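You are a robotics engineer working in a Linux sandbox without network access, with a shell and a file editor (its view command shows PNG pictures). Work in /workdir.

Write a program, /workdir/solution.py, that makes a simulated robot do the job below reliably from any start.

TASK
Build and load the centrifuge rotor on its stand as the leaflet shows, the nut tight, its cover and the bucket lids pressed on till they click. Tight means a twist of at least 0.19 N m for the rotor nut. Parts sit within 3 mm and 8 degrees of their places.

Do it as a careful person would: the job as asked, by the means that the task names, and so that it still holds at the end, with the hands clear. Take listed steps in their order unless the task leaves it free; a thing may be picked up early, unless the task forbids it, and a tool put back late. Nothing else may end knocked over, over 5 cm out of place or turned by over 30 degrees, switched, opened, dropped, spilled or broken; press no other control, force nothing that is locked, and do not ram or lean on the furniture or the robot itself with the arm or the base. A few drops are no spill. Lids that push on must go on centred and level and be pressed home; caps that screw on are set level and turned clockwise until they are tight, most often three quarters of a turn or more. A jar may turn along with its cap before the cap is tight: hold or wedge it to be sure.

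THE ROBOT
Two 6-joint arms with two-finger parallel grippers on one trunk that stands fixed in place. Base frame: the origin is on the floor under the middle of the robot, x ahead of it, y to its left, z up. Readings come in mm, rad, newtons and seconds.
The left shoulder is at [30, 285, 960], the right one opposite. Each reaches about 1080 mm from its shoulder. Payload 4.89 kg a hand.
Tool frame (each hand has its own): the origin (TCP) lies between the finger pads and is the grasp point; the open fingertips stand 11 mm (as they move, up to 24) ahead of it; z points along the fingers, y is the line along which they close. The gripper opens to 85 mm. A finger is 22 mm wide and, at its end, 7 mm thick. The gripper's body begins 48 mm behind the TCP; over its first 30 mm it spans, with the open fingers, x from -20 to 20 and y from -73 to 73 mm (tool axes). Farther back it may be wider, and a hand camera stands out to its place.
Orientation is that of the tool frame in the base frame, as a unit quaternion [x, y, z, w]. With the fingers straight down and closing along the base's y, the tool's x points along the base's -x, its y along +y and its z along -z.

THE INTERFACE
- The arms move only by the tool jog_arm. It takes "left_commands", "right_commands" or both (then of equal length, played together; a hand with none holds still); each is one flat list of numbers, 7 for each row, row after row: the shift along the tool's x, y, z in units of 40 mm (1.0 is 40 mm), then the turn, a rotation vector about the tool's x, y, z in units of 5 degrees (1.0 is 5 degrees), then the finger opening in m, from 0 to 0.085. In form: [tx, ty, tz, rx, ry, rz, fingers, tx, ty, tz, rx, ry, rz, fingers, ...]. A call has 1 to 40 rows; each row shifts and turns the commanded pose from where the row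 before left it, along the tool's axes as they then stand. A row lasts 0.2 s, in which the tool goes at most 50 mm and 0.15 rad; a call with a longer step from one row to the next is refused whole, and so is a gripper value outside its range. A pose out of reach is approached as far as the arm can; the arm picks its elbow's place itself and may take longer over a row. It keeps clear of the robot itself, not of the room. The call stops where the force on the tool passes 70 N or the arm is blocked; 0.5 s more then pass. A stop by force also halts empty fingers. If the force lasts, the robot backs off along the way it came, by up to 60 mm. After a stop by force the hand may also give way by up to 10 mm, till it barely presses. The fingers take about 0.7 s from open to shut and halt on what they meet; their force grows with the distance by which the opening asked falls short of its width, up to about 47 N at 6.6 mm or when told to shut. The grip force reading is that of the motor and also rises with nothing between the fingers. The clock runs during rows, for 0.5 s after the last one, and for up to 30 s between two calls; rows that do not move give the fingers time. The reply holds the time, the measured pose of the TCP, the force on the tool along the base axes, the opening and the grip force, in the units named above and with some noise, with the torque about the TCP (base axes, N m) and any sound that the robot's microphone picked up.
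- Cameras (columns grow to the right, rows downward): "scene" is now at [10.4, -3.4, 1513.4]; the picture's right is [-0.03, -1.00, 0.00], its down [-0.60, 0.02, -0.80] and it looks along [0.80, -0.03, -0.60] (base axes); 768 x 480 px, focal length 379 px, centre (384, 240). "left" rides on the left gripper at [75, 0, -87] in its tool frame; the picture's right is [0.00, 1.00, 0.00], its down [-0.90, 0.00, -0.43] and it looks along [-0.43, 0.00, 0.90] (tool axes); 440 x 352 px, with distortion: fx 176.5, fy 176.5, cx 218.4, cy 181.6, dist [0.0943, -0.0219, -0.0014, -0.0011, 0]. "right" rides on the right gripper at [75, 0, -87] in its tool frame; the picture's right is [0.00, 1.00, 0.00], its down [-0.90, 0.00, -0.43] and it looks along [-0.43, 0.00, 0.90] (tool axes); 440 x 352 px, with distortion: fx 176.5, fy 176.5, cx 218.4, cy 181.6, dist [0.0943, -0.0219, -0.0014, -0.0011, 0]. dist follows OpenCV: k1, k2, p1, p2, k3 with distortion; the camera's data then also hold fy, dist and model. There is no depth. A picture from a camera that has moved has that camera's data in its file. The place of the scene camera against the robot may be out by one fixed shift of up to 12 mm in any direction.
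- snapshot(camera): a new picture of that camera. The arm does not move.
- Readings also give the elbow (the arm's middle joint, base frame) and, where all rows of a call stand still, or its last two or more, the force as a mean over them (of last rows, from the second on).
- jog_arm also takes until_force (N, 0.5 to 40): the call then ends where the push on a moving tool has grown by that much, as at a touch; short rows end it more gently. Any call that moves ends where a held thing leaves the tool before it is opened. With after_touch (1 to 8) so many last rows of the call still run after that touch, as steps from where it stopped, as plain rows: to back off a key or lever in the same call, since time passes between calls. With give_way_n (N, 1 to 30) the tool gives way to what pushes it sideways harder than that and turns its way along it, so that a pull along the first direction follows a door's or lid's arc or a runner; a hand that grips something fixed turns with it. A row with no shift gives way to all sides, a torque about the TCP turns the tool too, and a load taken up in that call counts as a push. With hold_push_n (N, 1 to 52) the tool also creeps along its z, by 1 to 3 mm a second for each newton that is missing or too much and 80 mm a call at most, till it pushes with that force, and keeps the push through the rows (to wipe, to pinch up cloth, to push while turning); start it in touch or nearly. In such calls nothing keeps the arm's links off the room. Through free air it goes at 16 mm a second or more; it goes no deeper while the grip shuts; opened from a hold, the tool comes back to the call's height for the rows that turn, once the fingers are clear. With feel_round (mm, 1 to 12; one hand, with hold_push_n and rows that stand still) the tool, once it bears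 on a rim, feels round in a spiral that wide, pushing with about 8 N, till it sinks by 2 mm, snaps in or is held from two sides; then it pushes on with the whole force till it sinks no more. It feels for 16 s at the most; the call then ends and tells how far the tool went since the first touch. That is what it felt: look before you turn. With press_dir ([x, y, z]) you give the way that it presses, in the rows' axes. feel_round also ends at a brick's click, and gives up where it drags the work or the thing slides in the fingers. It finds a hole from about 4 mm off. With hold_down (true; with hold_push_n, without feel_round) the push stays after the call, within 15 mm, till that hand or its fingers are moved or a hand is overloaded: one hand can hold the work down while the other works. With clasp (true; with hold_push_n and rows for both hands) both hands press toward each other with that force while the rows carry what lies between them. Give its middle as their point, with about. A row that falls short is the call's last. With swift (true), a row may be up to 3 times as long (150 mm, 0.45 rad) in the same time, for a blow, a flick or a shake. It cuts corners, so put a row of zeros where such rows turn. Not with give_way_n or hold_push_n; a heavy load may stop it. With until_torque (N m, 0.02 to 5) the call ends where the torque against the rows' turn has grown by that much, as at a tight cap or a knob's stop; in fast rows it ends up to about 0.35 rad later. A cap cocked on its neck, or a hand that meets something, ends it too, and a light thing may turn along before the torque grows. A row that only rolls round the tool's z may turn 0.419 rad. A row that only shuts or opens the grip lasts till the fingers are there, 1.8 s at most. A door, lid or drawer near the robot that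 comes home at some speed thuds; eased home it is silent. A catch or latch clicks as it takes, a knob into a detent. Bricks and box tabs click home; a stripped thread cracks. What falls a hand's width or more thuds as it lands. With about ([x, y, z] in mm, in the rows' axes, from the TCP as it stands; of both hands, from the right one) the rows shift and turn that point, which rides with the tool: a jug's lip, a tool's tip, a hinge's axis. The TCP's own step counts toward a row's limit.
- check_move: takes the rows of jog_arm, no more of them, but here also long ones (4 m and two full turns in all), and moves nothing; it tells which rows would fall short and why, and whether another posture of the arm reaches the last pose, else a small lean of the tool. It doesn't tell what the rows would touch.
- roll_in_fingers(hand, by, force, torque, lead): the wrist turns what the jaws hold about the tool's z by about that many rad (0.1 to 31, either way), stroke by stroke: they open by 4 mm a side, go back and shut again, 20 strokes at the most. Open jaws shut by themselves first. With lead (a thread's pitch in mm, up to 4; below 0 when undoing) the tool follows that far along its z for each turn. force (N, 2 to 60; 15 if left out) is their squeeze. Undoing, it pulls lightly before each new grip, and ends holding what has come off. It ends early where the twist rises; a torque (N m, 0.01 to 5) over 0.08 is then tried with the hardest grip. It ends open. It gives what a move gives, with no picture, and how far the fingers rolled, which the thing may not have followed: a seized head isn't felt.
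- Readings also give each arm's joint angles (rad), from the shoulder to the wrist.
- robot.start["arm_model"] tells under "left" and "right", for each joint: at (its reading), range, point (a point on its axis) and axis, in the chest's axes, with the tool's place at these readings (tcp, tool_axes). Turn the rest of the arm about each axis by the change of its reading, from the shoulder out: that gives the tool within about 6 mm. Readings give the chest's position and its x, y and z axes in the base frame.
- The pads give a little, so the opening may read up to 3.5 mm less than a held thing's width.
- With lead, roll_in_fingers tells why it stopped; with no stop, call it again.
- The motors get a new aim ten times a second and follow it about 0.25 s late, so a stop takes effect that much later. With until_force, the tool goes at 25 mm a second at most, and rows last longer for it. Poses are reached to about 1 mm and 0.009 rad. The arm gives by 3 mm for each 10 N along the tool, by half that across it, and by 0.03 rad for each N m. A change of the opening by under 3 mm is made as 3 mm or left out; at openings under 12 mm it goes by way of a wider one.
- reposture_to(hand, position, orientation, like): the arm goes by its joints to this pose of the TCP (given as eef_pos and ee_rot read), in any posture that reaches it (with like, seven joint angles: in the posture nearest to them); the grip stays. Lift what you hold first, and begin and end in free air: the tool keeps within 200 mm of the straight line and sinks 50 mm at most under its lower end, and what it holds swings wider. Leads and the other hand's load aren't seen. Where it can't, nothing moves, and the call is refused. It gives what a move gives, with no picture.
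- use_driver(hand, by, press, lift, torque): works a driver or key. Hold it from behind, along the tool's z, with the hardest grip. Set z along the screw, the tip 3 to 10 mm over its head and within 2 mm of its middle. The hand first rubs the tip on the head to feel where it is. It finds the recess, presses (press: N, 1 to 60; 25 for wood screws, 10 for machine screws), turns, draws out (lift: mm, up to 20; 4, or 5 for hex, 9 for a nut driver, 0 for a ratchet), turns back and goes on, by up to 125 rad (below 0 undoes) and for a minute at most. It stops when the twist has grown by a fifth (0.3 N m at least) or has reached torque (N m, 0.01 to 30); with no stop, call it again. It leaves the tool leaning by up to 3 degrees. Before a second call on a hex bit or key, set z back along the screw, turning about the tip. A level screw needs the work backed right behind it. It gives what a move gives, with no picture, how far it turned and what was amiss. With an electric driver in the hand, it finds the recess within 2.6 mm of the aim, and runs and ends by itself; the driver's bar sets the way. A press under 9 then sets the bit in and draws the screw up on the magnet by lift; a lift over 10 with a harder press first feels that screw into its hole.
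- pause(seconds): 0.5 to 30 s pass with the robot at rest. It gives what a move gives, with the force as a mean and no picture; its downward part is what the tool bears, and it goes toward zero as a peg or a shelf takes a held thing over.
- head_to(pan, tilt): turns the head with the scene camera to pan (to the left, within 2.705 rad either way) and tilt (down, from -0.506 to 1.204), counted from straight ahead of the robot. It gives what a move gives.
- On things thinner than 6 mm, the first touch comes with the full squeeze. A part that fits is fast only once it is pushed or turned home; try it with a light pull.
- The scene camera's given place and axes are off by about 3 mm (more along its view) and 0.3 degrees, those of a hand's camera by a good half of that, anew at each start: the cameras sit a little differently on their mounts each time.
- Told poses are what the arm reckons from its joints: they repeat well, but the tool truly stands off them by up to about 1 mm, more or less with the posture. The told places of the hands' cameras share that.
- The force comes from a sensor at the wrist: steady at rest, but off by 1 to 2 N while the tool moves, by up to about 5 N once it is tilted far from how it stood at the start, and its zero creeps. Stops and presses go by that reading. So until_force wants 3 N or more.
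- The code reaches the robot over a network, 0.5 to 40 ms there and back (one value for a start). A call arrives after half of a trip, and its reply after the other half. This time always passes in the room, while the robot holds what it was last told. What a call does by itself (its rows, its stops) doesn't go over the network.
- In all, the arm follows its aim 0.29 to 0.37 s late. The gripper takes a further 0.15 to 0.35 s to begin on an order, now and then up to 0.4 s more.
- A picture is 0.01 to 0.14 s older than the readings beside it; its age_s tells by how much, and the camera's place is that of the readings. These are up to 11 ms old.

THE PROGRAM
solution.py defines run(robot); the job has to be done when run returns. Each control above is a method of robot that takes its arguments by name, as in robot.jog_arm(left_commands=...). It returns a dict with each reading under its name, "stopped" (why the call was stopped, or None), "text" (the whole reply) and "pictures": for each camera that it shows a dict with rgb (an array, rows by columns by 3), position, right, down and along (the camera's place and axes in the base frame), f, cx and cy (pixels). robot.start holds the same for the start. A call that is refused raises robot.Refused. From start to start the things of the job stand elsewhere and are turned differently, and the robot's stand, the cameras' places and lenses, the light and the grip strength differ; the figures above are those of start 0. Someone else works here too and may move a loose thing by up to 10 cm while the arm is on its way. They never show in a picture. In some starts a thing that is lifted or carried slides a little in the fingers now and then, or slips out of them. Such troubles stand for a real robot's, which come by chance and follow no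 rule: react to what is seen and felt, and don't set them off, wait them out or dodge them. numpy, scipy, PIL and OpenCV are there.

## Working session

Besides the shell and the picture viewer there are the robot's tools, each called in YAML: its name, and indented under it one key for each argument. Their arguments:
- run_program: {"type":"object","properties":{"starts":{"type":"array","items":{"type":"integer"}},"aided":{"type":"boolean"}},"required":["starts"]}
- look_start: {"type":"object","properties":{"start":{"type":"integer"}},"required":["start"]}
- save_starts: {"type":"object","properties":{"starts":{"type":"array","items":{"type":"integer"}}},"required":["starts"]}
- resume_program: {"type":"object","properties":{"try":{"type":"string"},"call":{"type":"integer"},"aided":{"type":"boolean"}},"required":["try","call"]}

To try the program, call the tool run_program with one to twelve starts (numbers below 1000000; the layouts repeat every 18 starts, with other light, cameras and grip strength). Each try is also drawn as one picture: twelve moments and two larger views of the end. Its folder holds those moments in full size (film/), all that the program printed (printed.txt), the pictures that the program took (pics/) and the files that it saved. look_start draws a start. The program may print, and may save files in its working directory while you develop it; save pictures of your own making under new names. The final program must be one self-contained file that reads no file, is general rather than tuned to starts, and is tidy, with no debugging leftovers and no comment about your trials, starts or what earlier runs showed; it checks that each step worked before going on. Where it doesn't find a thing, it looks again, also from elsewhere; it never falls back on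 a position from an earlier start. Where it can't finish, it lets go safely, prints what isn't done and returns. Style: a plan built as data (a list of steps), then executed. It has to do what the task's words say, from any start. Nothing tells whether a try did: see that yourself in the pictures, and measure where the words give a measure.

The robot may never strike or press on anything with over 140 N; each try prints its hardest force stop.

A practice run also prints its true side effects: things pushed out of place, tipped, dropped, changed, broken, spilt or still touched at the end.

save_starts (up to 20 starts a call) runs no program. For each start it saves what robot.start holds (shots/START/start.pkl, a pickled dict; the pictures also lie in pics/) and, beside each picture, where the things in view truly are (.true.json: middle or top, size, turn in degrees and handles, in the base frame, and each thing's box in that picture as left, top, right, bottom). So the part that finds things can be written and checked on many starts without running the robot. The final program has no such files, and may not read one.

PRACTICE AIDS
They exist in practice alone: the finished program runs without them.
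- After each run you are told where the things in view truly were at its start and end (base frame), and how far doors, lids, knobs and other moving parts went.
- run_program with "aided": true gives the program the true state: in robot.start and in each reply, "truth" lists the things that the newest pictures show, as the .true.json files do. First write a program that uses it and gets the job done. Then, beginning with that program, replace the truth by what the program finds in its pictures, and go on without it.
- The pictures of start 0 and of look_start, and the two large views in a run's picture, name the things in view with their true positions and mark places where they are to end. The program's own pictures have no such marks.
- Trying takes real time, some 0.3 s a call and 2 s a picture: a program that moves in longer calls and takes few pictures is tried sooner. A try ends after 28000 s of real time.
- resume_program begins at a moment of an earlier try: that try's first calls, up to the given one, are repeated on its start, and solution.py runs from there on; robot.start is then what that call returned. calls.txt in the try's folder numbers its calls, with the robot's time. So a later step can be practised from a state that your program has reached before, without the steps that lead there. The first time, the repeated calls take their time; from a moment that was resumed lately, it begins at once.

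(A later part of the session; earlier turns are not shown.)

```bash
cd /workdir && ls src dev tmp | head -120 && wc -l src/*.py && cat src/10_geometry.py src/20_parts.py
```

```text
dev:
base.py
build.py
collect.py
crop.py
debug.py
hooks.py
lab.py
lg.sh
mont.py
res.py
seg.sh
slips.py
sub.py
tri.py
v.py
vt.py

src:
10_geometry.py
20_parts.py
30_vision.py
35_finding.py
40_hand.py
45_holds.py
50_bench.py
60_job.py

tmp:
a.png
b.png
c.png
cov.py
cover.py
cover_map.py
cover_map2.py
det.py
e.py
e1.py
e2.py
e3.py
e4.py
e5.py
e6.py
exp.py
exp_after.py
exp_drag.py
exp_drop.py
exp_drops.py
fall.pkl
fall.py
fall2.py
lean.py
n1.py
n2.py
n3.py
o1
o1.txt
o2
o2.txt
onstand.py
pins.pkl
pins.py
pins.txt
pins2.py
pins3.py
pinsB.pkl
plan.py
pushmap.py
pushwhy.py
t.py
t1.py
t2.py
t3.py
t4.py
t5.py
t6.py
t7.py
t8.py
up.py
views.py
w.py
  163 src/10_geometry.py
  174 src/20_parts.py
  248 src/30_vision.py
  223 src/35_finding.py
  157 src/40_hand.py
  135 src/45_holds.py
  305 src/50_bench.py
  481 src/60_job.py
 1886 total
import copy
import itertools
import math
import re
from contextlib import suppress
from dataclasses import dataclass
from functools import lru_cache

import cv2
import numpy as np
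from scipy.ndimage import map_coordinates
from scipy.spatial import ConvexHull
from scipy.spatial.transform import Rotation

# ------------------------------------------------------------------ geometry
# Lengths are in mm and angles in degrees. A pose is a 4 x 4 matrix.

UP = np.array([0.0, 0.0, 1.0])


def pose(at=(0, 0, 0), turn=(0, 0, 0)):
    """The pose with its origin at `at`, turned by the rotation vector `turn`."""
    m = np.eye(4)
    m[:3, :3] = cv2.Rodrigues(np.radians(np.asarray(turn, float)))[0]
    m[:3, 3] = at
    return m


def upright(at, yaw=0.0):
    return pose(at, (0, 0, yaw))


def spun(m, by):
    """The pose, turned about its own z axis."""
    return m @ pose(turn=(0, 0, by))


def inverse(m):
    out = np.eye(4)
    out[:3, :3] = m[:3, :3].T
    out[:3, 3] = -m[:3, :3].T @ m[:3, 3]
    return out


def apply(m, points):
    return np.asarray(points, float) @ m[:3, :3].T + m[:3, 3]


def shifted(m, by):
    out = m.copy()
    out[:3, 3] += by
    return out


def turn_between(a, b):
    """The rotation vector, in a's axes, that turns pose a into pose b."""
    return Rotation.from_matrix(a[:3, :3].T @ b[:3, :3]).as_rotvec(degrees=True)


def yaw_of(m):
    return math.degrees(math.atan2(m[1, 0], m[0, 0]))


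def tilt_of(m):
    return math.degrees(math.acos(np.clip(m[2, 2], -1, 1)))


def is_leaning(m):
    return 2 < tilt_of(m) < 60


def wrap(angle, period=360.0):
    return (angle + period / 2) % period - period / 2


def norm(v):
    return float(np.linalg.norm(v))


def circle(radius, z, n=48):
    a = np.arange(n) * 2 * np.pi / n
    return np.stack([radius * np.cos(a), radius * np.sin(a), np.full(n, float(z))], -1)


def lathe(*profile):
    """Corners of a round convex body, from (radius, height) pairs."""
    return np.vstack([circle(r, z) for r, z in profile])


def block(xs, ys, zs):
    return np.array([[x, y, z] for x in xs for y in ys for z in zs], float)


def subdivide(ring, longest=6.0):
    """The closed line through these corners, with no piece longer than `longest`."""
    sides = np.roll(ring, -1, 0) - ring
    pieces = np.ceil(np.linalg.norm(sides, axis=1) / longest).clip(1).astype(int)
    which = np.repeat(np.arange(len(ring)), pieces)
    share = (np.arange(len(which)) - (np.cumsum(pieces) - pieces)[which]) / pieces[which]
    return ring[which] + sides[which] * share[:, None]


class Solid:
    """A convex body. `tone` names the colour channel in which its outline shows."""

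    def __init__(self, corners, tone=None):
        self.corners = np.asarray(corners, float)
        self.tone = tone
        hull = ConvexHull(self.corners)
        self.planes = np.unique(hull.equations.round(4), axis=0)
        self.faces = self.corners[hull.simplices]

    def crosses(self, eye, points, grow, reach=1.0):
        """Whether the sight lines to the points, `reach` times as long, pass through the body."""
        start = self.planes[:, :3] @ eye + self.planes[:, 3] - grow
        rate = (points - eye) @ self.planes[:, :3].T
        rate[np.abs(rate) < 1e-9] = 1e-9
        t = -start / rate
        enter = np.where(rate < 0, t, 0).max(-1)
        leave = np.where(rate > 0, t, np.inf).min(-1)
        return enter < np.minimum(leave, reach)


class Shape:
    """Convex solids, with closed lines on them as (corners, tone).

    A crease has that tone within it, a band has it above.
    """

    def __init__(self, solids, creases=(), bands=()):
        self.solids, self.creases, self.bands = list(solids), list(creases), list(bands)
        self.corners = np.vstack([s.corners for s in self.solids])
        points = np.vstack([subdivide(face) for solid in self.solids for face in solid.faces])
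        self.surface = points[np.unique(np.rint(points / 6), axis=0, return_index=True)[1]]


def posts_at(at, posts):
    """Obstacles are upright posts, as rows of x, y, top and radius. This moves them to a pose."""
    posts = np.array(posts, float)
    return np.column_stack([apply(at, posts[:, :3]), posts[:, 3]])


def posts_under(points):
    """Thin posts that reach up to these points."""
    points = points[np.argsort(-points[:, 2])]
    tops = points[np.unique(np.rint(points[:, :2] / 8), axis=0, return_index=True)[1]]
    return np.column_stack([tops, np.full(len(tops), 5)])


def distances(points, posts):
    """How far each point lies beside, and how far above, each post."""
    apart = points[:, None] - posts[:, :3]
    return np.hypot(apart[..., 0], apart[..., 1]) - posts[:, 3], apart[..., 2]


def clearance(points, posts):
    return float(np.maximum(*distances(points, posts)).min(initial=math.inf))


def rise_over(points, posts, gap):
    """How far the points have to rise, or may sink, to pass over the posts with this gap."""
    beside, above = distances(points, posts)
    return float(np.where(beside < gap, gap - above, -math.inf).max())


# --------------------------------------------------------------------- parts
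# A part's frame has its origin in the middle of its foot and z along its axis.

def trunnion(y0, y1):
    return np.vstack([circle(3.5, y, 16)[:, [0, 2, 1]] + [0, 0, PIN_HEIGHT] for y in (y0, y1)])


def fork_arm(side, quarter):
    """One arm of a rotor fork, as the solids before and behind its notch."""
    ys = (side * 23.5, side * 31.5)
    turn = upright((0, 0, 0), 90 * quarter)
    pieces = [block((31.5, 59), ys, (0, 22)),
              block((59, 72), ys, (0, 10)),
              np.vstack([block((70.5, 82), ys, (5, 18)), block((73, 77), ys, (0, 22))])]
    return [Solid(apply(turn, piece)) for piece in pieces]


def fork_top(side, quarter):
    y0, y1 = sorted((side * 23.5, side * 31.5))
    return apply(upright((0, 0, 0), 90 * quarter), [[31.5, y0, 22], [58.5, y0, 22], [58.5, y1, 22], [31.5, y1, 22]])


def square(half, z):
    return np.array([[half, half, z], [-half, half, z], [-half, -half, z], [half, -half, z]], float)


PIN_HEIGHT = 56.4
FORK_ARMS = [(side, quarter) for side in (-1, 1) for quarter in range(4)]

STAND = Shape(
    [Solid(np.vstack([square(80.1, 0), square(80.1, 8), square(79.1, 9)]), "dark"),
     Solid(lathe((22.2, 9), (22.2, 15))), Solid(lathe((14.2, 9), (14.2, 66))),
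     Solid(block((-7, 7), (-7, 7), (66, 80))), Solid(lathe((4, 66), (4, 113), (3, 114)), "any")],
    [(circle(22.2, 15.2), "light"), (circle(14.2, 66), "any")])
ROTOR = Shape(
    [Solid(block((-31.5, 31.5), (-31.5, 31.5), (0, 22))), Solid(lathe((18, 22), (18, 31), (17, 32)))]
    + [solid for arm in FORK_ARMS for solid in fork_arm(*arm)],
    [(circle(4.6, 32), "dark"), (circle(17.5, 31.8), "any"), (square(31.5, 22), "any")]
    + [(fork_top(*arm), "any") for arm in FORK_ARMS])
WASHER = Shape([Solid(lathe((15.5, 0), (16, 1), (16, 5), (15.2, 6)), "yellow")])
NUT = Shape([Solid(lathe((15, 0), (15, 13)), "any"), Solid(lathe((11.2, 13), (11.2, 20), (10.4, 21)), "any")],
            [(circle(4.2, 21), "dark"), (circle(4.2, 0), "dark")]
            + [(circle(*rim), "any") for rim in ((11, 20.6), (11.4, 13.1), (14.8, 13), (14.6, 0))])
COVER = Shape([Solid(lathe((14.5, 0), (14.5, 11.5), (13, 13)), "red")], [(circle(11.9, 0), "dark")])
BUCKET = Shape(
    [Solid(lathe((20.5, 0), (22, 2), (22.4, 67.8)), "dark"), Solid(lathe((20.2, 67.8), (20.2, 77), (19.5, 78)), "dark"),
     Solid(trunnion(22, 31)), Solid(trunnion(-22, -31))],
    [(circle(18.8, 78), "dark")])
BUCKET_MOUTH = Shape([Solid(lathe((20.2, 68), (20.2, 78)))], [(circle(18.2, 78), "dark")])
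PINS = Shape([Solid(lathe((22.4, 0), (22.4, 67.8))), Solid(lathe((20.2, 67.8), (20.2, 78))),
              Solid(trunnion(22, 31), "any"), Solid(trunnion(-22, -31), "any")])
SLEEVE = Shape([Solid(lathe((16.4, 0), (17.4, 1.5), (17.4, 38)), "yellow"),
                Solid(lathe((20.3, 38), (20.3, 46.5)), "yellow")],
               [(circle(14.6, 46.5), "dark"), (circle(14.6, 0), "dark")])
TUBE_CAP = Solid(lathe((14.7, 92), (14.7, 104), (13.8, 105)), "green")
TUBE = Shape([Solid(lathe((5.5, 0), (13.8, 16), (13.8, 92))), TUBE_CAP])
BARE_TUBE = Shape([Solid(lathe((4.6, 0), (12.8, 16), (12.8, 79.5)), "dark"), TUBE_CAP])
LID = Shape([Solid(lathe((24, 0), (24, 47), (23.5, 47.7)), "any")],
            [(circle(23.8, 47.5), "blue"), (circle(21, 0), "any")],
            [(circle(24, 5.7), "light")] * 3)  # only the band tells a lid's ends apart, so it counts threefold


STAND_POSTS = [(0, 0, 7, 80), (0, 0, 15, 22), (0, 0, 66, 14.5), (0, 0, 80, 10), (0, 0, 114, 4)] + [
    (*corner, 8) for corner in subdivide(square(73, 7), 10)]
ROTOR_POSTS = [(0, 0, 22, 31.5), (0, 0, 32, 18)] + [
    (*apply(upright((0, 0, 0), 90 * quarter), (along, side * 27.5, 22)), 4.5)
    for side, quarter in FORK_ARMS for along in range(20, 81, 6)]
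# The leaflet leans back behind the stand.
LEAFLET_POSTS = [(220 + back, aside, 1.4 * back + 10, 20) for back in range(10, 190, 25) for aside in range(-330, 331, 30)]
# Where a fallen part may rest by the stand: the height, and how near to and how far from the spindle.
STAND_LEVELS = ((0, 72, 135), (9, 25, 80), (88, 20, 85))
RACK_POSTS = [(0, 0, 38, 38)]
FORK_RADIUS = 66.0
PITCH = 1.25  # of the spindle's thread
CARRY_GAP = 15.0  # between a hand, with what it holds, and all that it passes
HOVER = 14.0  # over the entry to its seat, where a part is lined up


@dataclass(frozen=True, eq=False)
class Kind:
    name: str
    shape: Shape
    posts: list         # the room that it takes up
    count: int
    mark: tuple         # round mark on top that gives it away: tone, inner and outer radius, radius around
    colour: tuple       # tone and least value of that tone on the mark
    patch: tuple        # that gives it away when it lies on its side: least value of that tone, radius, height
    width: float        # between the finger pads
    grip_height: float  # of the fingertips over its foot
    leans: tuple        # that the tool may have
    lift: float         # how far straight up it may have to go, before it can be carried off
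    seat: float         # height of its foot over the stand's foot, when fitted
    entry: float        # how far above that it begins to go in
    tilts: tuple = ()   # at which it comes to rest when it has fallen over
    onto: str = None    # the part in a fork that it has to meet
    period: float = 0   # turn after which it looks the same; 0 if it is round
    raised: float = 0   # height of its foot over the bench, if it stands in a rack
    short: float = -4   # how far above its seat the hand stops lowering it
    enough: float = 9   # how near to its seat it has to get before it is let go

    @property
    def height(self):
        return self.shape.corners[:, 2].max()

    @property
    def bare(self):
        """Its shape as seen in the open. Of a tube in a rack or a sleeve only the cap is sure to show."""
        return BARE_TUBE if self.shape is TUBE else self.shape

    @property
    def seated(self):
        """Its shape as seen on the stand. A bucket's sides do not show against the stand's plate."""
        return BUCKET_MOUTH if self.shape is BUCKET else self.shape

    def middle(self, at):
        return apply(at, UP * self.height / 2)

    def resting(self, ground, tilt, yaw=0.0):
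        """Its pose with its middle over a place on the ground, and its top tilted toward `yaw`."""
        at = pose(turn=(0, tilt, 0)) @ pose(UP * -self.height / 2)
        return upright(ground - UP * apply(at, self.shape.corners)[:, 2].min(), yaw) @ at


STEEP, LEANING = (0, 3, 6, 10, 14, 18), (8, 12, 16, 20, 24, 28, 32, 36, 40)
KINDS = {kind.name: kind for kind in (
    Kind("rotor", ROTOR, ROTOR_POSTS, 1, ("dark", 0, 4.6, 10), ("dark", -0.65), None,
         width=63, grip_height=3, leans=STEEP, lift=45, seat=66, entry=48, period=90, enough=11),
    Kind("washer", WASHER, [(0, 0, 6, 16)], 1, ("yellow", 6, 15, 22), ("yellow", 0.04), None,
         width=32, grip_height=1, leans=STEEP, lift=45, seat=98, entry=16),
    Kind("nut", NUT, [(0, 0, 21, 15)], 1, ("dark", 0, 4.2, 9), ("dark", -0.65), (-0.95, 18, 10),
         width=30, grip_height=2.5, leans=(0,), lift=45, seat=104.3, entry=8, tilts=(90, 121), enough=10.5),
    Kind("cover", COVER, [(0, 0, 13, 14.5)], 1, ("red", 0, 14, 20), ("red", 0.2), (0.1, 15, 6.5),
         width=29, grip_height=2, leans=STEEP, lift=45, seat=118, entry=7.5, tilts=(90,), enough=5.5),
    Kind("bucket", BUCKET, [(0, 0, 78, 22.5), (0, 27, 60, 4.5), (0, -27, 60, 4.5)], 4,
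         ("dark", 0, 18, 27), ("dark", -0.3), (-0.52, 42, 39),
         width=44.8, grip_height=61.8, leans=LEANING, lift=85, seat=22, entry=66, tilts=(90,),
         period=180, short=6.5, enough=10.5),
    Kind("sleeve", SLEEVE, [(0, 0, 46.5, 20.3)], 4, ("yellow", 15, 20, 27), ("yellow", 0.25), (0.15, 30, 23),
         width=40.6, grip_height=33, leans=LEANING, lift=60, seat=62, entry=38, tilts=(86,),
         onto="bucket", short=6, enough=16),
    Kind("tube", TUBE, [(0, 0, 105, 14.7)], 4, ("green", 0, 14, 20), ("green", 0.1), (0.1, 15, 100),
         width=29.4, grip_height=88, leans=LEANING, lift=112, seat=27, entry=81, tilts=(89,), onto="sleeve", raised=4),
    Kind("lid", LID, [(0, 0, 47.7, 24)], 4, ("blue", 0, 23, 31), ("blue", 0.05), (0.03, 33, 24),
         width=48, grip_height=20, leans=LEANING, lift=60, seat=90, entry=42, tilts=(90,), onto="sleeve"),
)}


def fingertip(opening):
    """How far the fingertips stand ahead of the TCP at this opening."""
    return -32.5 + math.sqrt(56.5 ** 2 - (opening / 2 - 6.5) ** 2)


@lru_cache(maxsize=None)
def gripper(opening):
    """The gripper with its camera, in the tool's frame and a little oversize."""
    half, tip = opening / 2, fingertip(opening)
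    solids = [Solid(block((-22, 22), (-38, 38), (-90, -48))), Solid(lathe((38, -150), (38, -62))),
              Solid(block((30, 100), (-20, 20), (-135, -90)))]
    for s in (-1, 1):
        solids += [Solid(block((-11, 11), (s * half, s * (half + 8)), (tip, tip - 38))),
                   Solid(np.vstack([block((-8, 8), (s * half, s * (half + 11)), (tip - 10,)),
                                    block((-8, 8), (s * half, s * (half + 15)), (tip - 38,))])),
                   Solid(np.vstack([block((-19, 19), (s * (half + 2), s * (half + 16)), (tip - 36,)),
                                    block((-19, 19), (s * (half + 2), s * (half + 30)), (tip - 52,)),
                                    block((-19, 19), (s * 12, s * max(half + 30, 52)), (-75,))]))]
    return Shape(solids)


FINGERTIPS = Shape(
    [Solid(block((-10.5, 8.5), (s * 42.6, s * 51.1), (10.6, -25.5)), "dark") for s in (-1, 1)]
    + [Solid(np.vstack([block((-3.6, 9.7), (s * 44.6, s * 53.7), (-3, -25.5)),
                        block((-3.6, 9.7), (s * 44.6, s * 51), (0.9,))]), "dark") for s in (-1, 1)])
```

```bash
cd /workdir && cat src/60_job.py
```

```text
# ------------------------------------------------------------------- the job

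WORK_AREA = np.array([800.0, 0.0, 900.0])
HEAD_VIEWS = ((0, 0.6), (0.3, 0.75), (-0.3, 0.75), (0, 0.4))
STAND_VIEWS = {"left": ((-25, 15), (-65, 25), (10, 30)), "right": ((30, 20), (65, 28), (0, 32))}
# Where a hand looks from: the tool's place beside the stand, its heading and its lean.
SURVEY = {"left": (((-50, 250, 230), 0, 5), ((-120, 30, 200), 0, 0)),
          "right": (((40, -300, 260), 5, 15), ((-80, -280, 260), 0, 0))}
SEARCH = {"left": (((-170, 300, 200), 0, 0), ((-120, 560, 230), 10, 0), ((70, 480, 230), 0, 20),
                   ((80, 130, 230), -40, 22), ((-10, 170, 220), -80, 15)),
          "right": (((-190, -130, 200), 0, 0), ((-190, -400, 200), 0, 0), ((-120, -660, 230), -10, 0),
                    ((60, -560, 230), 0, 20), ((70, -110, 230), 40, 25), ((-20, -90, 220), 80, 18))}
# What is tried when a part does not go in: a shift along the heading, one across it, and a turn.
NUDGES = ((0, 0, 0), (0, 0, 4), (0, 0, -4), (1.5, 0, 0), (-1.5, 0, 0), (0, 1.5, 0), (0, -1.5, 0), (3, 0, 0), (-3, 0, 0))
# How far a part in the fingers is expected to be shifted along, and turned about, the tool's axes.
FIRM, ASKEW = (1.5, 0.3, 0.4, 0.2, 0.7, 0.2), (3, 0.5, 3, 1, 6, 1)
ATTEMPTS = 16


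class Job:
    def __init__(self, robot):
        self.robot = robot
        self.clicks = []
        self.hands = [Hand(robot, side, self.clicks) for side in ("left", "right")]
        self.bench = None
        self.move = None           # the one that is under way
        self.lost_at = None        # where a part went missing that has not been looked for yet
        self.doubtful = None       # a move that may have left the present step's part on its seat

    # ---- getting about

    def travel(self, hand, goal):
        """Takes the other hand out of the way, and this one to the goal."""
        for other in self.hands:
            if other is not hand and not other.parked:
                self.go(other, other.home)
        self.go(hand, goal)

    def go(self, hand, goal):
        """Up, across over all that is in the way, and down to the goal. A part is carried no higher than need be."""
        step, ramp = (22, 20) if hand.load else (34, 0)
        line = [hand.pose] + between(hand.pose, goal, step, 6)
        needs = np.array([tool[2, 3] + (self.bench.rise_for(hand, tool) if self.bench else 0) for tool in line])
        needs[[0, -1]] = np.maximum(needs[[0, -1]], [hand.place[2], goal[2, 3]])
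        heights = [(needs - ramp * np.abs(np.arange(len(line)) - k)).max() for k in range(len(line))]
        line = [shifted(tool, UP * (height - tool[2, 3])) for tool, height in zip(line, heights)]
        path = between(hand.pose, line[0], step, 6) + line + line[-1:] + between(line[-1], goal, step, 6)
        path = [hand.within_reach(tool) for tool in path]
        steps = [tool for a, b in zip([hand.pose] + path, path) for tool in between(a, b, 45, 8)]
        if not hand.jog(steps):
            raise Trouble(f"the {hand.side} arm was stopped on its way: {hand.stopped}")
        if norm(path[-1][:3, 3] - hand.place) > 8 or norm(turn_between(path[-1], hand.pose)) > 4:
            raise Trouble(f"the {hand.side} arm did not get where it was sent")

    # ---- looking round

    def park(self):
        for hand in sorted(self.hands, key=lambda h: h.parked):
            self.go(hand, hand.home)

    def overviews(self):
        """Views of the whole bench, from one place after another."""
        for pan, tilt in HEAD_VIEWS:
            self.robot.head_to(pan=pan, tilt=tilt)
            yield View(self.robot.snapshot(camera="scene")["pictures"]["scene"])
        for hand in self.hands:
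            yield hand.look()

    def get_ready(self):
        """Finds the stand, measures it and the hands' cameras against each other, and surveys the parts."""
        self.park()
        stand = next(filter(None, (find_stand(view, WORK_AREA, 400) for view in self.overviews())), None)
        if stand is None:
            raise Trouble("the stand is not found")
        self.bench = Bench(stand.pose, self.hands)
        stands = []
        for hand in reversed(self.hands):
            stand = self.measure_stand(hand)
            stands.append([*stand[:3, 3], yaw_of(stand)])
            self.bench.stand = upright(np.mean(stands, 0)[:3], np.mean(stands, 0)[3])
            for station in SURVEY[hand.side]:
                self.look_from(hand, *station)

    def measure_stand(self, hand):
        views = []
        for distance in (220, 260, 190):
            for heading, lean in STAND_VIEWS[hand.side]:
                self.travel(hand, viewpoint(self.bench.stand[:3, 3] + UP * 50, distance, heading, lean, 5))
                views.append(hand.look())
            mount, stand, support = calibrate(views, hand.mount, self.bench.stand)
            if support >= 0.45:
                hand.mount = mount
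                return stand
        raise Trouble(f"the {hand.side} hand's camera does not make out the stand")

    def look_from(self, hand, offset, heading, lean):
        hand.asked = OPEN
        self.travel(hand, tool_pose(self.bench.stand[:3, 3] + offset, heading, lean))
        self.bench.take_in(hand.look(), self.bench.below(hand.place), 330)

    def search(self, kind):
        """Looks for a missing part from further and further places, and then closely at whatever might be it."""
        bench = self.bench
        bench.upset.add(kind)
        bench.forget(*bench.having("unsure", kind))
        near = (0, 0, 0) if self.lost_at is None else self.lost_at - bench.stand[:3, 3]
        self.lost_at = None
        stations = [(hand, station) for hand in self.hands for station in SURVEY[hand.side] + SEARCH[hand.side]]
        for hand, station in sorted(stations, key=lambda pair: norm(np.subtract(pair[1][0], near)[:2]) + 150 * pair[0].parked):
            if bench.missing(kind):
                self.look_from(hand, *station)
        for thing in sorted(bench.having("unsure", kind), key=lambda t: -t.weight)[:5]:
            if bench.missing(kind):
                with suppress(Trouble):
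                    self.study(thing)
        if not bench.having("loose", kind) and bench.having("unsure", kind):
            max(bench.having("unsure", kind), key=lambda t: (t.studied, t.weight)).state = "loose"

    def find_again(self, hand, thing):
        view = hand.look()
        thing.weight = 0
        if thing not in self.bench.take_in(view, self.bench.below(thing.middle), 130, thing):
            self.bench.forget(thing)
            raise Trouble(f"the {thing.kind.name} is not where it was")
        return view

    def study(self, thing):
        """Looks at a thing from the side: a bucket with one of its pins facing the camera, a lying part across its axis."""
        for _ in range(3):
            before = thing.pose
            yaw = math.degrees(math.atan2(*before[1::-1, 0 if thing.stands else 2]))
            headings = [yaw + side + off for side in (-90, 90) for off in (-12, 0, 12)]
            choices = [*self.bench.viewpoints(thing, headings, (20, 28, 36) if thing.stands else (0, 12, 24))]
            choices = choices or [*self.bench.viewpoints(thing, range(-90, 91, 30), (0, 15, 30, 45))]
            if not choices:
                break
            _, hand, tool = max(choices, key=lambda choice: choice[0])
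            hand.asked = OPEN
            self.travel(hand, tool)
            view = self.find_again(hand, thing)
            if thing.stands and thing.kind.shape is BUCKET:
                thing.pose = turn_to_pins(view, thing.pose, range(-90, 90, 3))
            if norm(turn_between(before, thing.pose)) < 12:
                break
        thing.studied = True

    # ---- taking a part

    def fetch(self, kind, seat):
        """Takes a part of this kind in hand, ready to be set on the seat."""
        bench = self.bench
        for _ in range(12):
            if self.lost_at is not None or not bench.having("loose", kind):
                self.search(kind)
            move = bench.next_move(kind, seat)
            things = [move.thing] if move else bench.having("loose", kind)
            vague = [thing for thing in things if thing.vague]
            if vague:
                self.study(vague[0])
                continue
            if (not move or bench.is_stuck(move.thing)) and any(map(self.shove, things)):
                continue
            move = self.move = move or bench.make_room(kind)
            if move is None:
                break
            self.take(move)
            if move.goal is seat:
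                return move
            self.put_down(move.hand, move.goal, move.setting)
        bench.given_up += bench.having("loose", kind)
        bench.forget(*bench.having("loose", kind))
        raise Trouble("none is found that the fingers can get at")

    def shove(self, thing):
        """Slides a thing into the open, where it has to be found anew. Tells whether there was a way."""
        shove = self.bench.shove_for(thing)
        if shove is None:
            return False
        hand, (outside, start, end, away) = shove.hand, shove.path
        hand.asked = 0
        self.travel(hand, outside)
        self.bench.forget(thing)
        self.lost_at = end[:3, 3]
        free = hand.move(start, step=4, until_force=4)
        if shove.level and free:
            hand.move(end, step=4, until_force=10)
        elif not shove.level and norm(hand.place - start[:3, 3]) < 15:
            if free:
                hand.move(shifted(start, UP * -10), step=1.5, still=0, until_force=3)
            hand.push_down(3, between(hand.pose, shifted(hand.pose, shove.shift), 2, 90), rows=0)
        hand.move(hand.pose @ inverse(end) @ away, step=10)
        return True

    def take(self, move):
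        hand, thing, hold, kind = move.hand, move.thing, move.hold, move.thing.kind
        planned, was_vague = move.taking, thing.vague
        hand.asked = hold.opening
        above = headroom(planned, hold, thing.points)
        self.travel(hand, shifted(planned, above))
        self.find_again(hand, thing)
        goal = move.taking
        if thing.vague and not was_vague or norm(turn_between(planned, goal)) > 20:
            raise Trouble(f"the {kind.name} is not as it was")
        if self.bench.merit(hand, goal, hold.opening, kind.lift, self.bench.posts(but=[thing]) - [0, 0, 0, 1]) is None:
            raise Trouble(f"there is no room for the fingers beside the {kind.name}")
        hand.move(shifted(goal, above), step=10)
        if not hand.move(goal, step=5, until_force=8):
            hand.move(shifted(goal, above), step=10)
            raise Trouble(f"the fingers met something beside the {kind.name}")
        hand.trim(goal)
        if not hand.close_on(hold):
            hand.move(shifted(goal, above), step=10)
            raise Trouble(f"the fingers missed the {kind.name}")
        if thing.racked:
            self.bench.rack = np.vstack([self.bench.rack, posts_at(thing.pose, RACK_POSTS)])
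        move.taken = move.grip = inverse(hand.pose) @ thing.pose
        move.grip[1, 3] -= kind.middle(move.grip)[1]
        hand.load, thing.state = move, "held"
        hand.move(shifted(hand.pose, UP * 8), step=3, still=0)
        hand.rise(CARRY_GAP, step=8)
        self.check_grip(hand, hand.look())
        move.taken = move.grip

    def check_grip(self, hand, view):
        """Measures how the part sits in the fingers, and whether it has slid down in them."""
        move, kind = hand.load, hand.load.thing.kind
        shape = kind.shape if move.thing.stands else kind.bare
        if not hand.holds:
            raise Trouble("it has slipped out of the fingers")
        at = view.tool @ move.taken
        held = fit_held(view, kind, shape, move.taken, FIRM, (4, 2, 1.5))
        sunk, _ = best_shift(view, shape, at, grid((0, 1), (0, 1), (6, 0.5)) - UP * 5)
        guesses = [(sunk, FIRM, 0)] if sunk[2] < -2.5 else []
        if held.support < 0.55:
            guesses += [(best_shift(view, shape, at, grid((8, 1), (0, 1), (8, 1)) @ view.tool[:3, :3].T)[0], ASKEW, 0.1)]
        for shift, spread, margin in guesses:
            slid = fit_held(view, kind, shape, inverse(view.tool) @ shifted(at, shift), spread, (4, 3, 2, 1.5))
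            if slid.support > held.support + margin:
                held, move.taken = slid, slid.pose
        if held.support < 0.35:
            raise Trouble("it sits askew in the fingers")
        move.grip = held.pose
        return held

    # ---- setting it down

    def over(self, hand, seat, height, tool=None, period=0):
        """The pose, about as turned as `tool`, that holds the part this far over a seat."""
        grip = hand.load.grip
        spin = yaw_of(inverse(seat) @ (hand.pose if tool is None else tool) @ grip)
        return spun(shifted(seat, UP * height), spin - wrap(spin, period) if period else spin) @ inverse(grip)

    def height_over(self, hand, seat):
        return apply(hand.pose, hand.load.grip[:3, 3])[2] - seat[2, 3]

    def put_down(self, hand, place, tool):
        """Sets the part in hand down loose."""
        thing = hand.load.thing
        self.travel(hand, self.over(hand, place, CARRY_GAP, tool))
        hand.move(self.over(hand, place, -4, tool), step=4, until_force=5)
        self.let_go(hand.load)
        thing.pose, thing.state, thing.weight, thing.studied = place, "loose", 0, False

    def let_go(self, move):
        hand = move.hand
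        hand.load = None
        hand.set_fingers(move.hold.opening)
        hand.rise(move.headroom[2])

    def line_up(self, hand, step):
        """Brings the part over its seat, by pictures that show them both. Returns the seat as they show it."""
        kind = step.kind
        for _ in range(3):
            view = hand.look()
            self.check_grip(hand, view)
            receiver = kind.onto and self.bench.fitted(kind.onto, self.bench.seat(kind, step.fork))
            shift, _ = self.bench.sight(view.without([(kind.shape, view.tool @ hand.load.grip)]), receiver)
            seat = shifted(self.bench.seat(kind, step.fork), shift)
            goal = self.over(hand, seat, kind.entry + HOVER, period=kind.period)
            if norm((goal[:3, 3] - hand.place) * [1, 1, 0.5]) < 4:
                break
            hand.trim(goal)
        goal = self.over(hand, seat, kind.entry + 5, period=kind.period)
        hand.move(goal, step=5)
        hand.trim(goal)
        return seat

    def lower(self, hand, seat):
        """Lowers the part onto its seat, giving way sideways and trying round about. Tells whether it went."""
        kind, free = hand.load.thing.kind, hand.force
        axes = upright((0, 0, 0), heading_of(hand.pose))
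        for forward, sideways, turn in NUDGES:
            if turn and not kind.period:
                continue
            aim = spun(shifted(seat, apply(axes, (forward, sideways, 0))), turn)
            for _ in range(4):
                hand.move(*(self.over(hand, aim, height, period=kind.period)
                            for height in (self.height_over(hand, aim) - 0.1, kind.short)),
                          step=2.2, still=0, until_force=4 if kind.shape is NUT else 6)
                hand.jog([], still=2)
                height, push = self.height_over(hand, seat), (hand.force - free) * [1, 1, 0]
                if height < kind.enough:
                    return True
                if norm(push) < 1.5:
                    break
                aim = shifted(aim, push / norm(push) * min(1.2, 0.3 * norm(push)))
            hand.rise(5, step=3)
        return False

    def bring(self, step):
        """Fetches the step's part and holds it on its seat."""
        kind = step.kind
        move = self.doubtful = self.fetch(kind, self.bench.seat(kind, step.fork))
        hand = move.hand
        for _ in range(2):
            self.travel(hand, self.over(hand, move.goal, kind.entry + HOVER, move.setting, kind.period))
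            move.goal = self.line_up(hand, step)
            if self.lower(hand, move.goal):
                return move
        raise Trouble("it does not go onto its seat")

    def find_seated(self, move, step):
        """If this move has left the step's part on its seat, puts the open fingers round it again."""
        hand, thing = move.hand, move.thing
        hand.asked = move.hold.opening
        self.travel(hand, shifted(move.setting, move.headroom))
        if self.is_seated(move, step):
            self.bench.forget(thing)
            goal = upright(thing.place, yaw_of(move.setting @ inverse(move.hold.tool)))
            hand.move(shifted(goal @ move.hold.tool, UP * max(step.kind.short, 0)), step=4, until_force=6)
            if hand.close_on(move.hold):
                move.goal, move.grip = goal, inverse(move.hold.tool)
                return move
        self.doubtful = None
        return None

    def is_seated(self, move, step):
        """Looks whether the part is on its seat, and if so notes it as fitted."""
        thing = move.thing
        seat = thing.pose = self.bench.seat(step.kind, step.fork)
        thing.state = "fitted"
        self.bench.forget(thing)
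        self.bench.things.append(thing)
        _, support = self.bench.sight(move.hand.look(), thing)
        if support < 0.45 or norm(thing.place - seat[:3, 3]) > 5:
            self.bench.forget(thing)
        return thing in self.bench.things

    # ---- the ways of making a part fast

    def screw_on(self, move):
        hand = move.hand
        hand.load = None
        for _ in range(8):
            hand.call("roll_in_fingers", hand=hand.side, by=31, force=20, torque=0.3, lead=PITCH)
            down = apply(hand.pose, move.grip[:3, 3])[2] - move.goal[2, 3] < 4
            tight = down and "twist" in (hand.stopped or "")
            if tight:
                break
            if hand.stopped and not down:
                hand.call("roll_in_fingers", hand=hand.side, by=-3, force=30, lead=-PITCH)
        self.let_go(move)
        if not tight:
            raise Trouble("it does not get tight")

    def press_on(self, move):
        hand = move.hand
        self.let_go(move)
        hand.set_fingers(0)
        edge = apply(hand.pose, (min(9.5, 3 * lean_of(hand.pose)), 0, fingertip(0)))
        touching = shifted(hand.pose, apply(move.goal, UP * move.thing.kind.height) - edge)
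        hand.move(shifted(touching, UP * 8), step=5)
        hand.trim(shifted(touching, UP * 8))
        hand.move(shifted(touching, UP * -3), step=1.2, still=0, until_force=4)
        for force in (15, 30, 45, 52):
            if force < 50 or self.clicks[-1:] != ["snap"]:
                hand.push_down(force)
        hand.push_down(2)
        hand.move(shifted(touching, UP * 20), step=5)
        if self.clicks[-1:] != ["snap"]:
            raise Trouble("it has not clicked")

    def close_bucket(self, move):
        """The rotor has some play on its drive, so the lid is first used to turn it square to the stand."""
        rotor = self.bench.fitted("rotor", self.bench.stand)
        off = wrap(yaw_of(self.bench.stand) - yaw_of(rotor.pose), 90)
        if abs(off) > 1.5:
            turn = upright(rotor.place, off) @ pose(-rotor.place)
            move.hand.move(turn @ move.hand.pose, step=1, until_force=8)
            move.goal = turn @ move.goal
            for thing in self.bench.having("fitted"):
                thing.pose = turn @ thing.pose
        self.press_on(move)

    # ---- the steps

    def carry_out(self, step):
        self.move = self.doubtful = None
        self.clicks.clear()
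        for attempt in range(ATTEMPTS):
            try:
                if attempt:
                    self.recover()
                return self.fit(step)
            except (Trouble, self.robot.Refused) as trouble:
                print(f"{step}: {trouble}")
                self.bench.upset.add(step.kind)
        raise Trouble(f"the {step.part} could not be fitted")

    def fit(self, step):
        move = (self.doubtful and self.find_seated(self.doubtful, step)) or self.bring(step)
        try:
            step.means(self, move)
        finally:
            self.bench.forget(move.thing)
        if not self.is_seated(move, step):
            self.lost_at = move.goal[:3, 3]
            raise Trouble("it is not seen on its seat")

    def recover(self):
        """Empties the hand after a trouble, and notes what not to try in the same way again."""
        move, self.move = self.move, None
        if move is None:
            return
        hand = move.hand
        if hand.load:
            hand.call("pause", seconds=1)
        if hand.load and not hand.holds:
            hand.load, self.lost_at = None, hand.place
            self.bench.forget(move.thing)
            return
        move.thing.mishaps += 1
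        self.bench.failures.append(hand.pose if hand.load else move.taking)
        if hand.load:
            self.move, self.doubtful = move, None
            self.put_down(hand, move.thing.pose, move.taking)
            self.move = None

    def finish(self):
        """Sets down what is still in hand and takes both hands clear."""
        for action in (self.recover, self.recover, self.park):
            with suppress(Trouble, self.robot.Refused):
                action()


@dataclass(frozen=True)
class Step:
    part: str
    means: callable
    fork: int = None

    @property
    def kind(self):
        return KINDS[self.part]

    def __str__(self):
        return self.part if self.fork is None else f"{self.part} for fork {self.fork}"


FORKS = (0, 1, 3, 2)  # the far ones first
PLAN = [Step("rotor", Job.let_go), Step("washer", Job.let_go), Step("nut", Job.screw_on), Step("cover", Job.press_on),
        *(Step("bucket", Job.let_go, fork) for fork in FORKS),
        *(Step("sleeve", Job.let_go, fork) for fork in FORKS),
        *(Step("tube", Job.let_go, fork) for fork in FORKS),
        *(Step("lid", Job.close_bucket, fork) for fork in FORKS)]


def run(robot):
    job, to_do = Job(robot), list(PLAN)
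    try:
        job.get_ready()
        while to_do:
            job.carry_out(to_do[0])
            to_do.pop(0)
    except (Trouble, robot.Refused) as trouble:
        print(f"Stopped: {trouble}.")
    finally:
        job.finish()
        print("Not done: " + ", ".join(map(str, to_do)) if to_do else "The rotor is built and loaded.")
```

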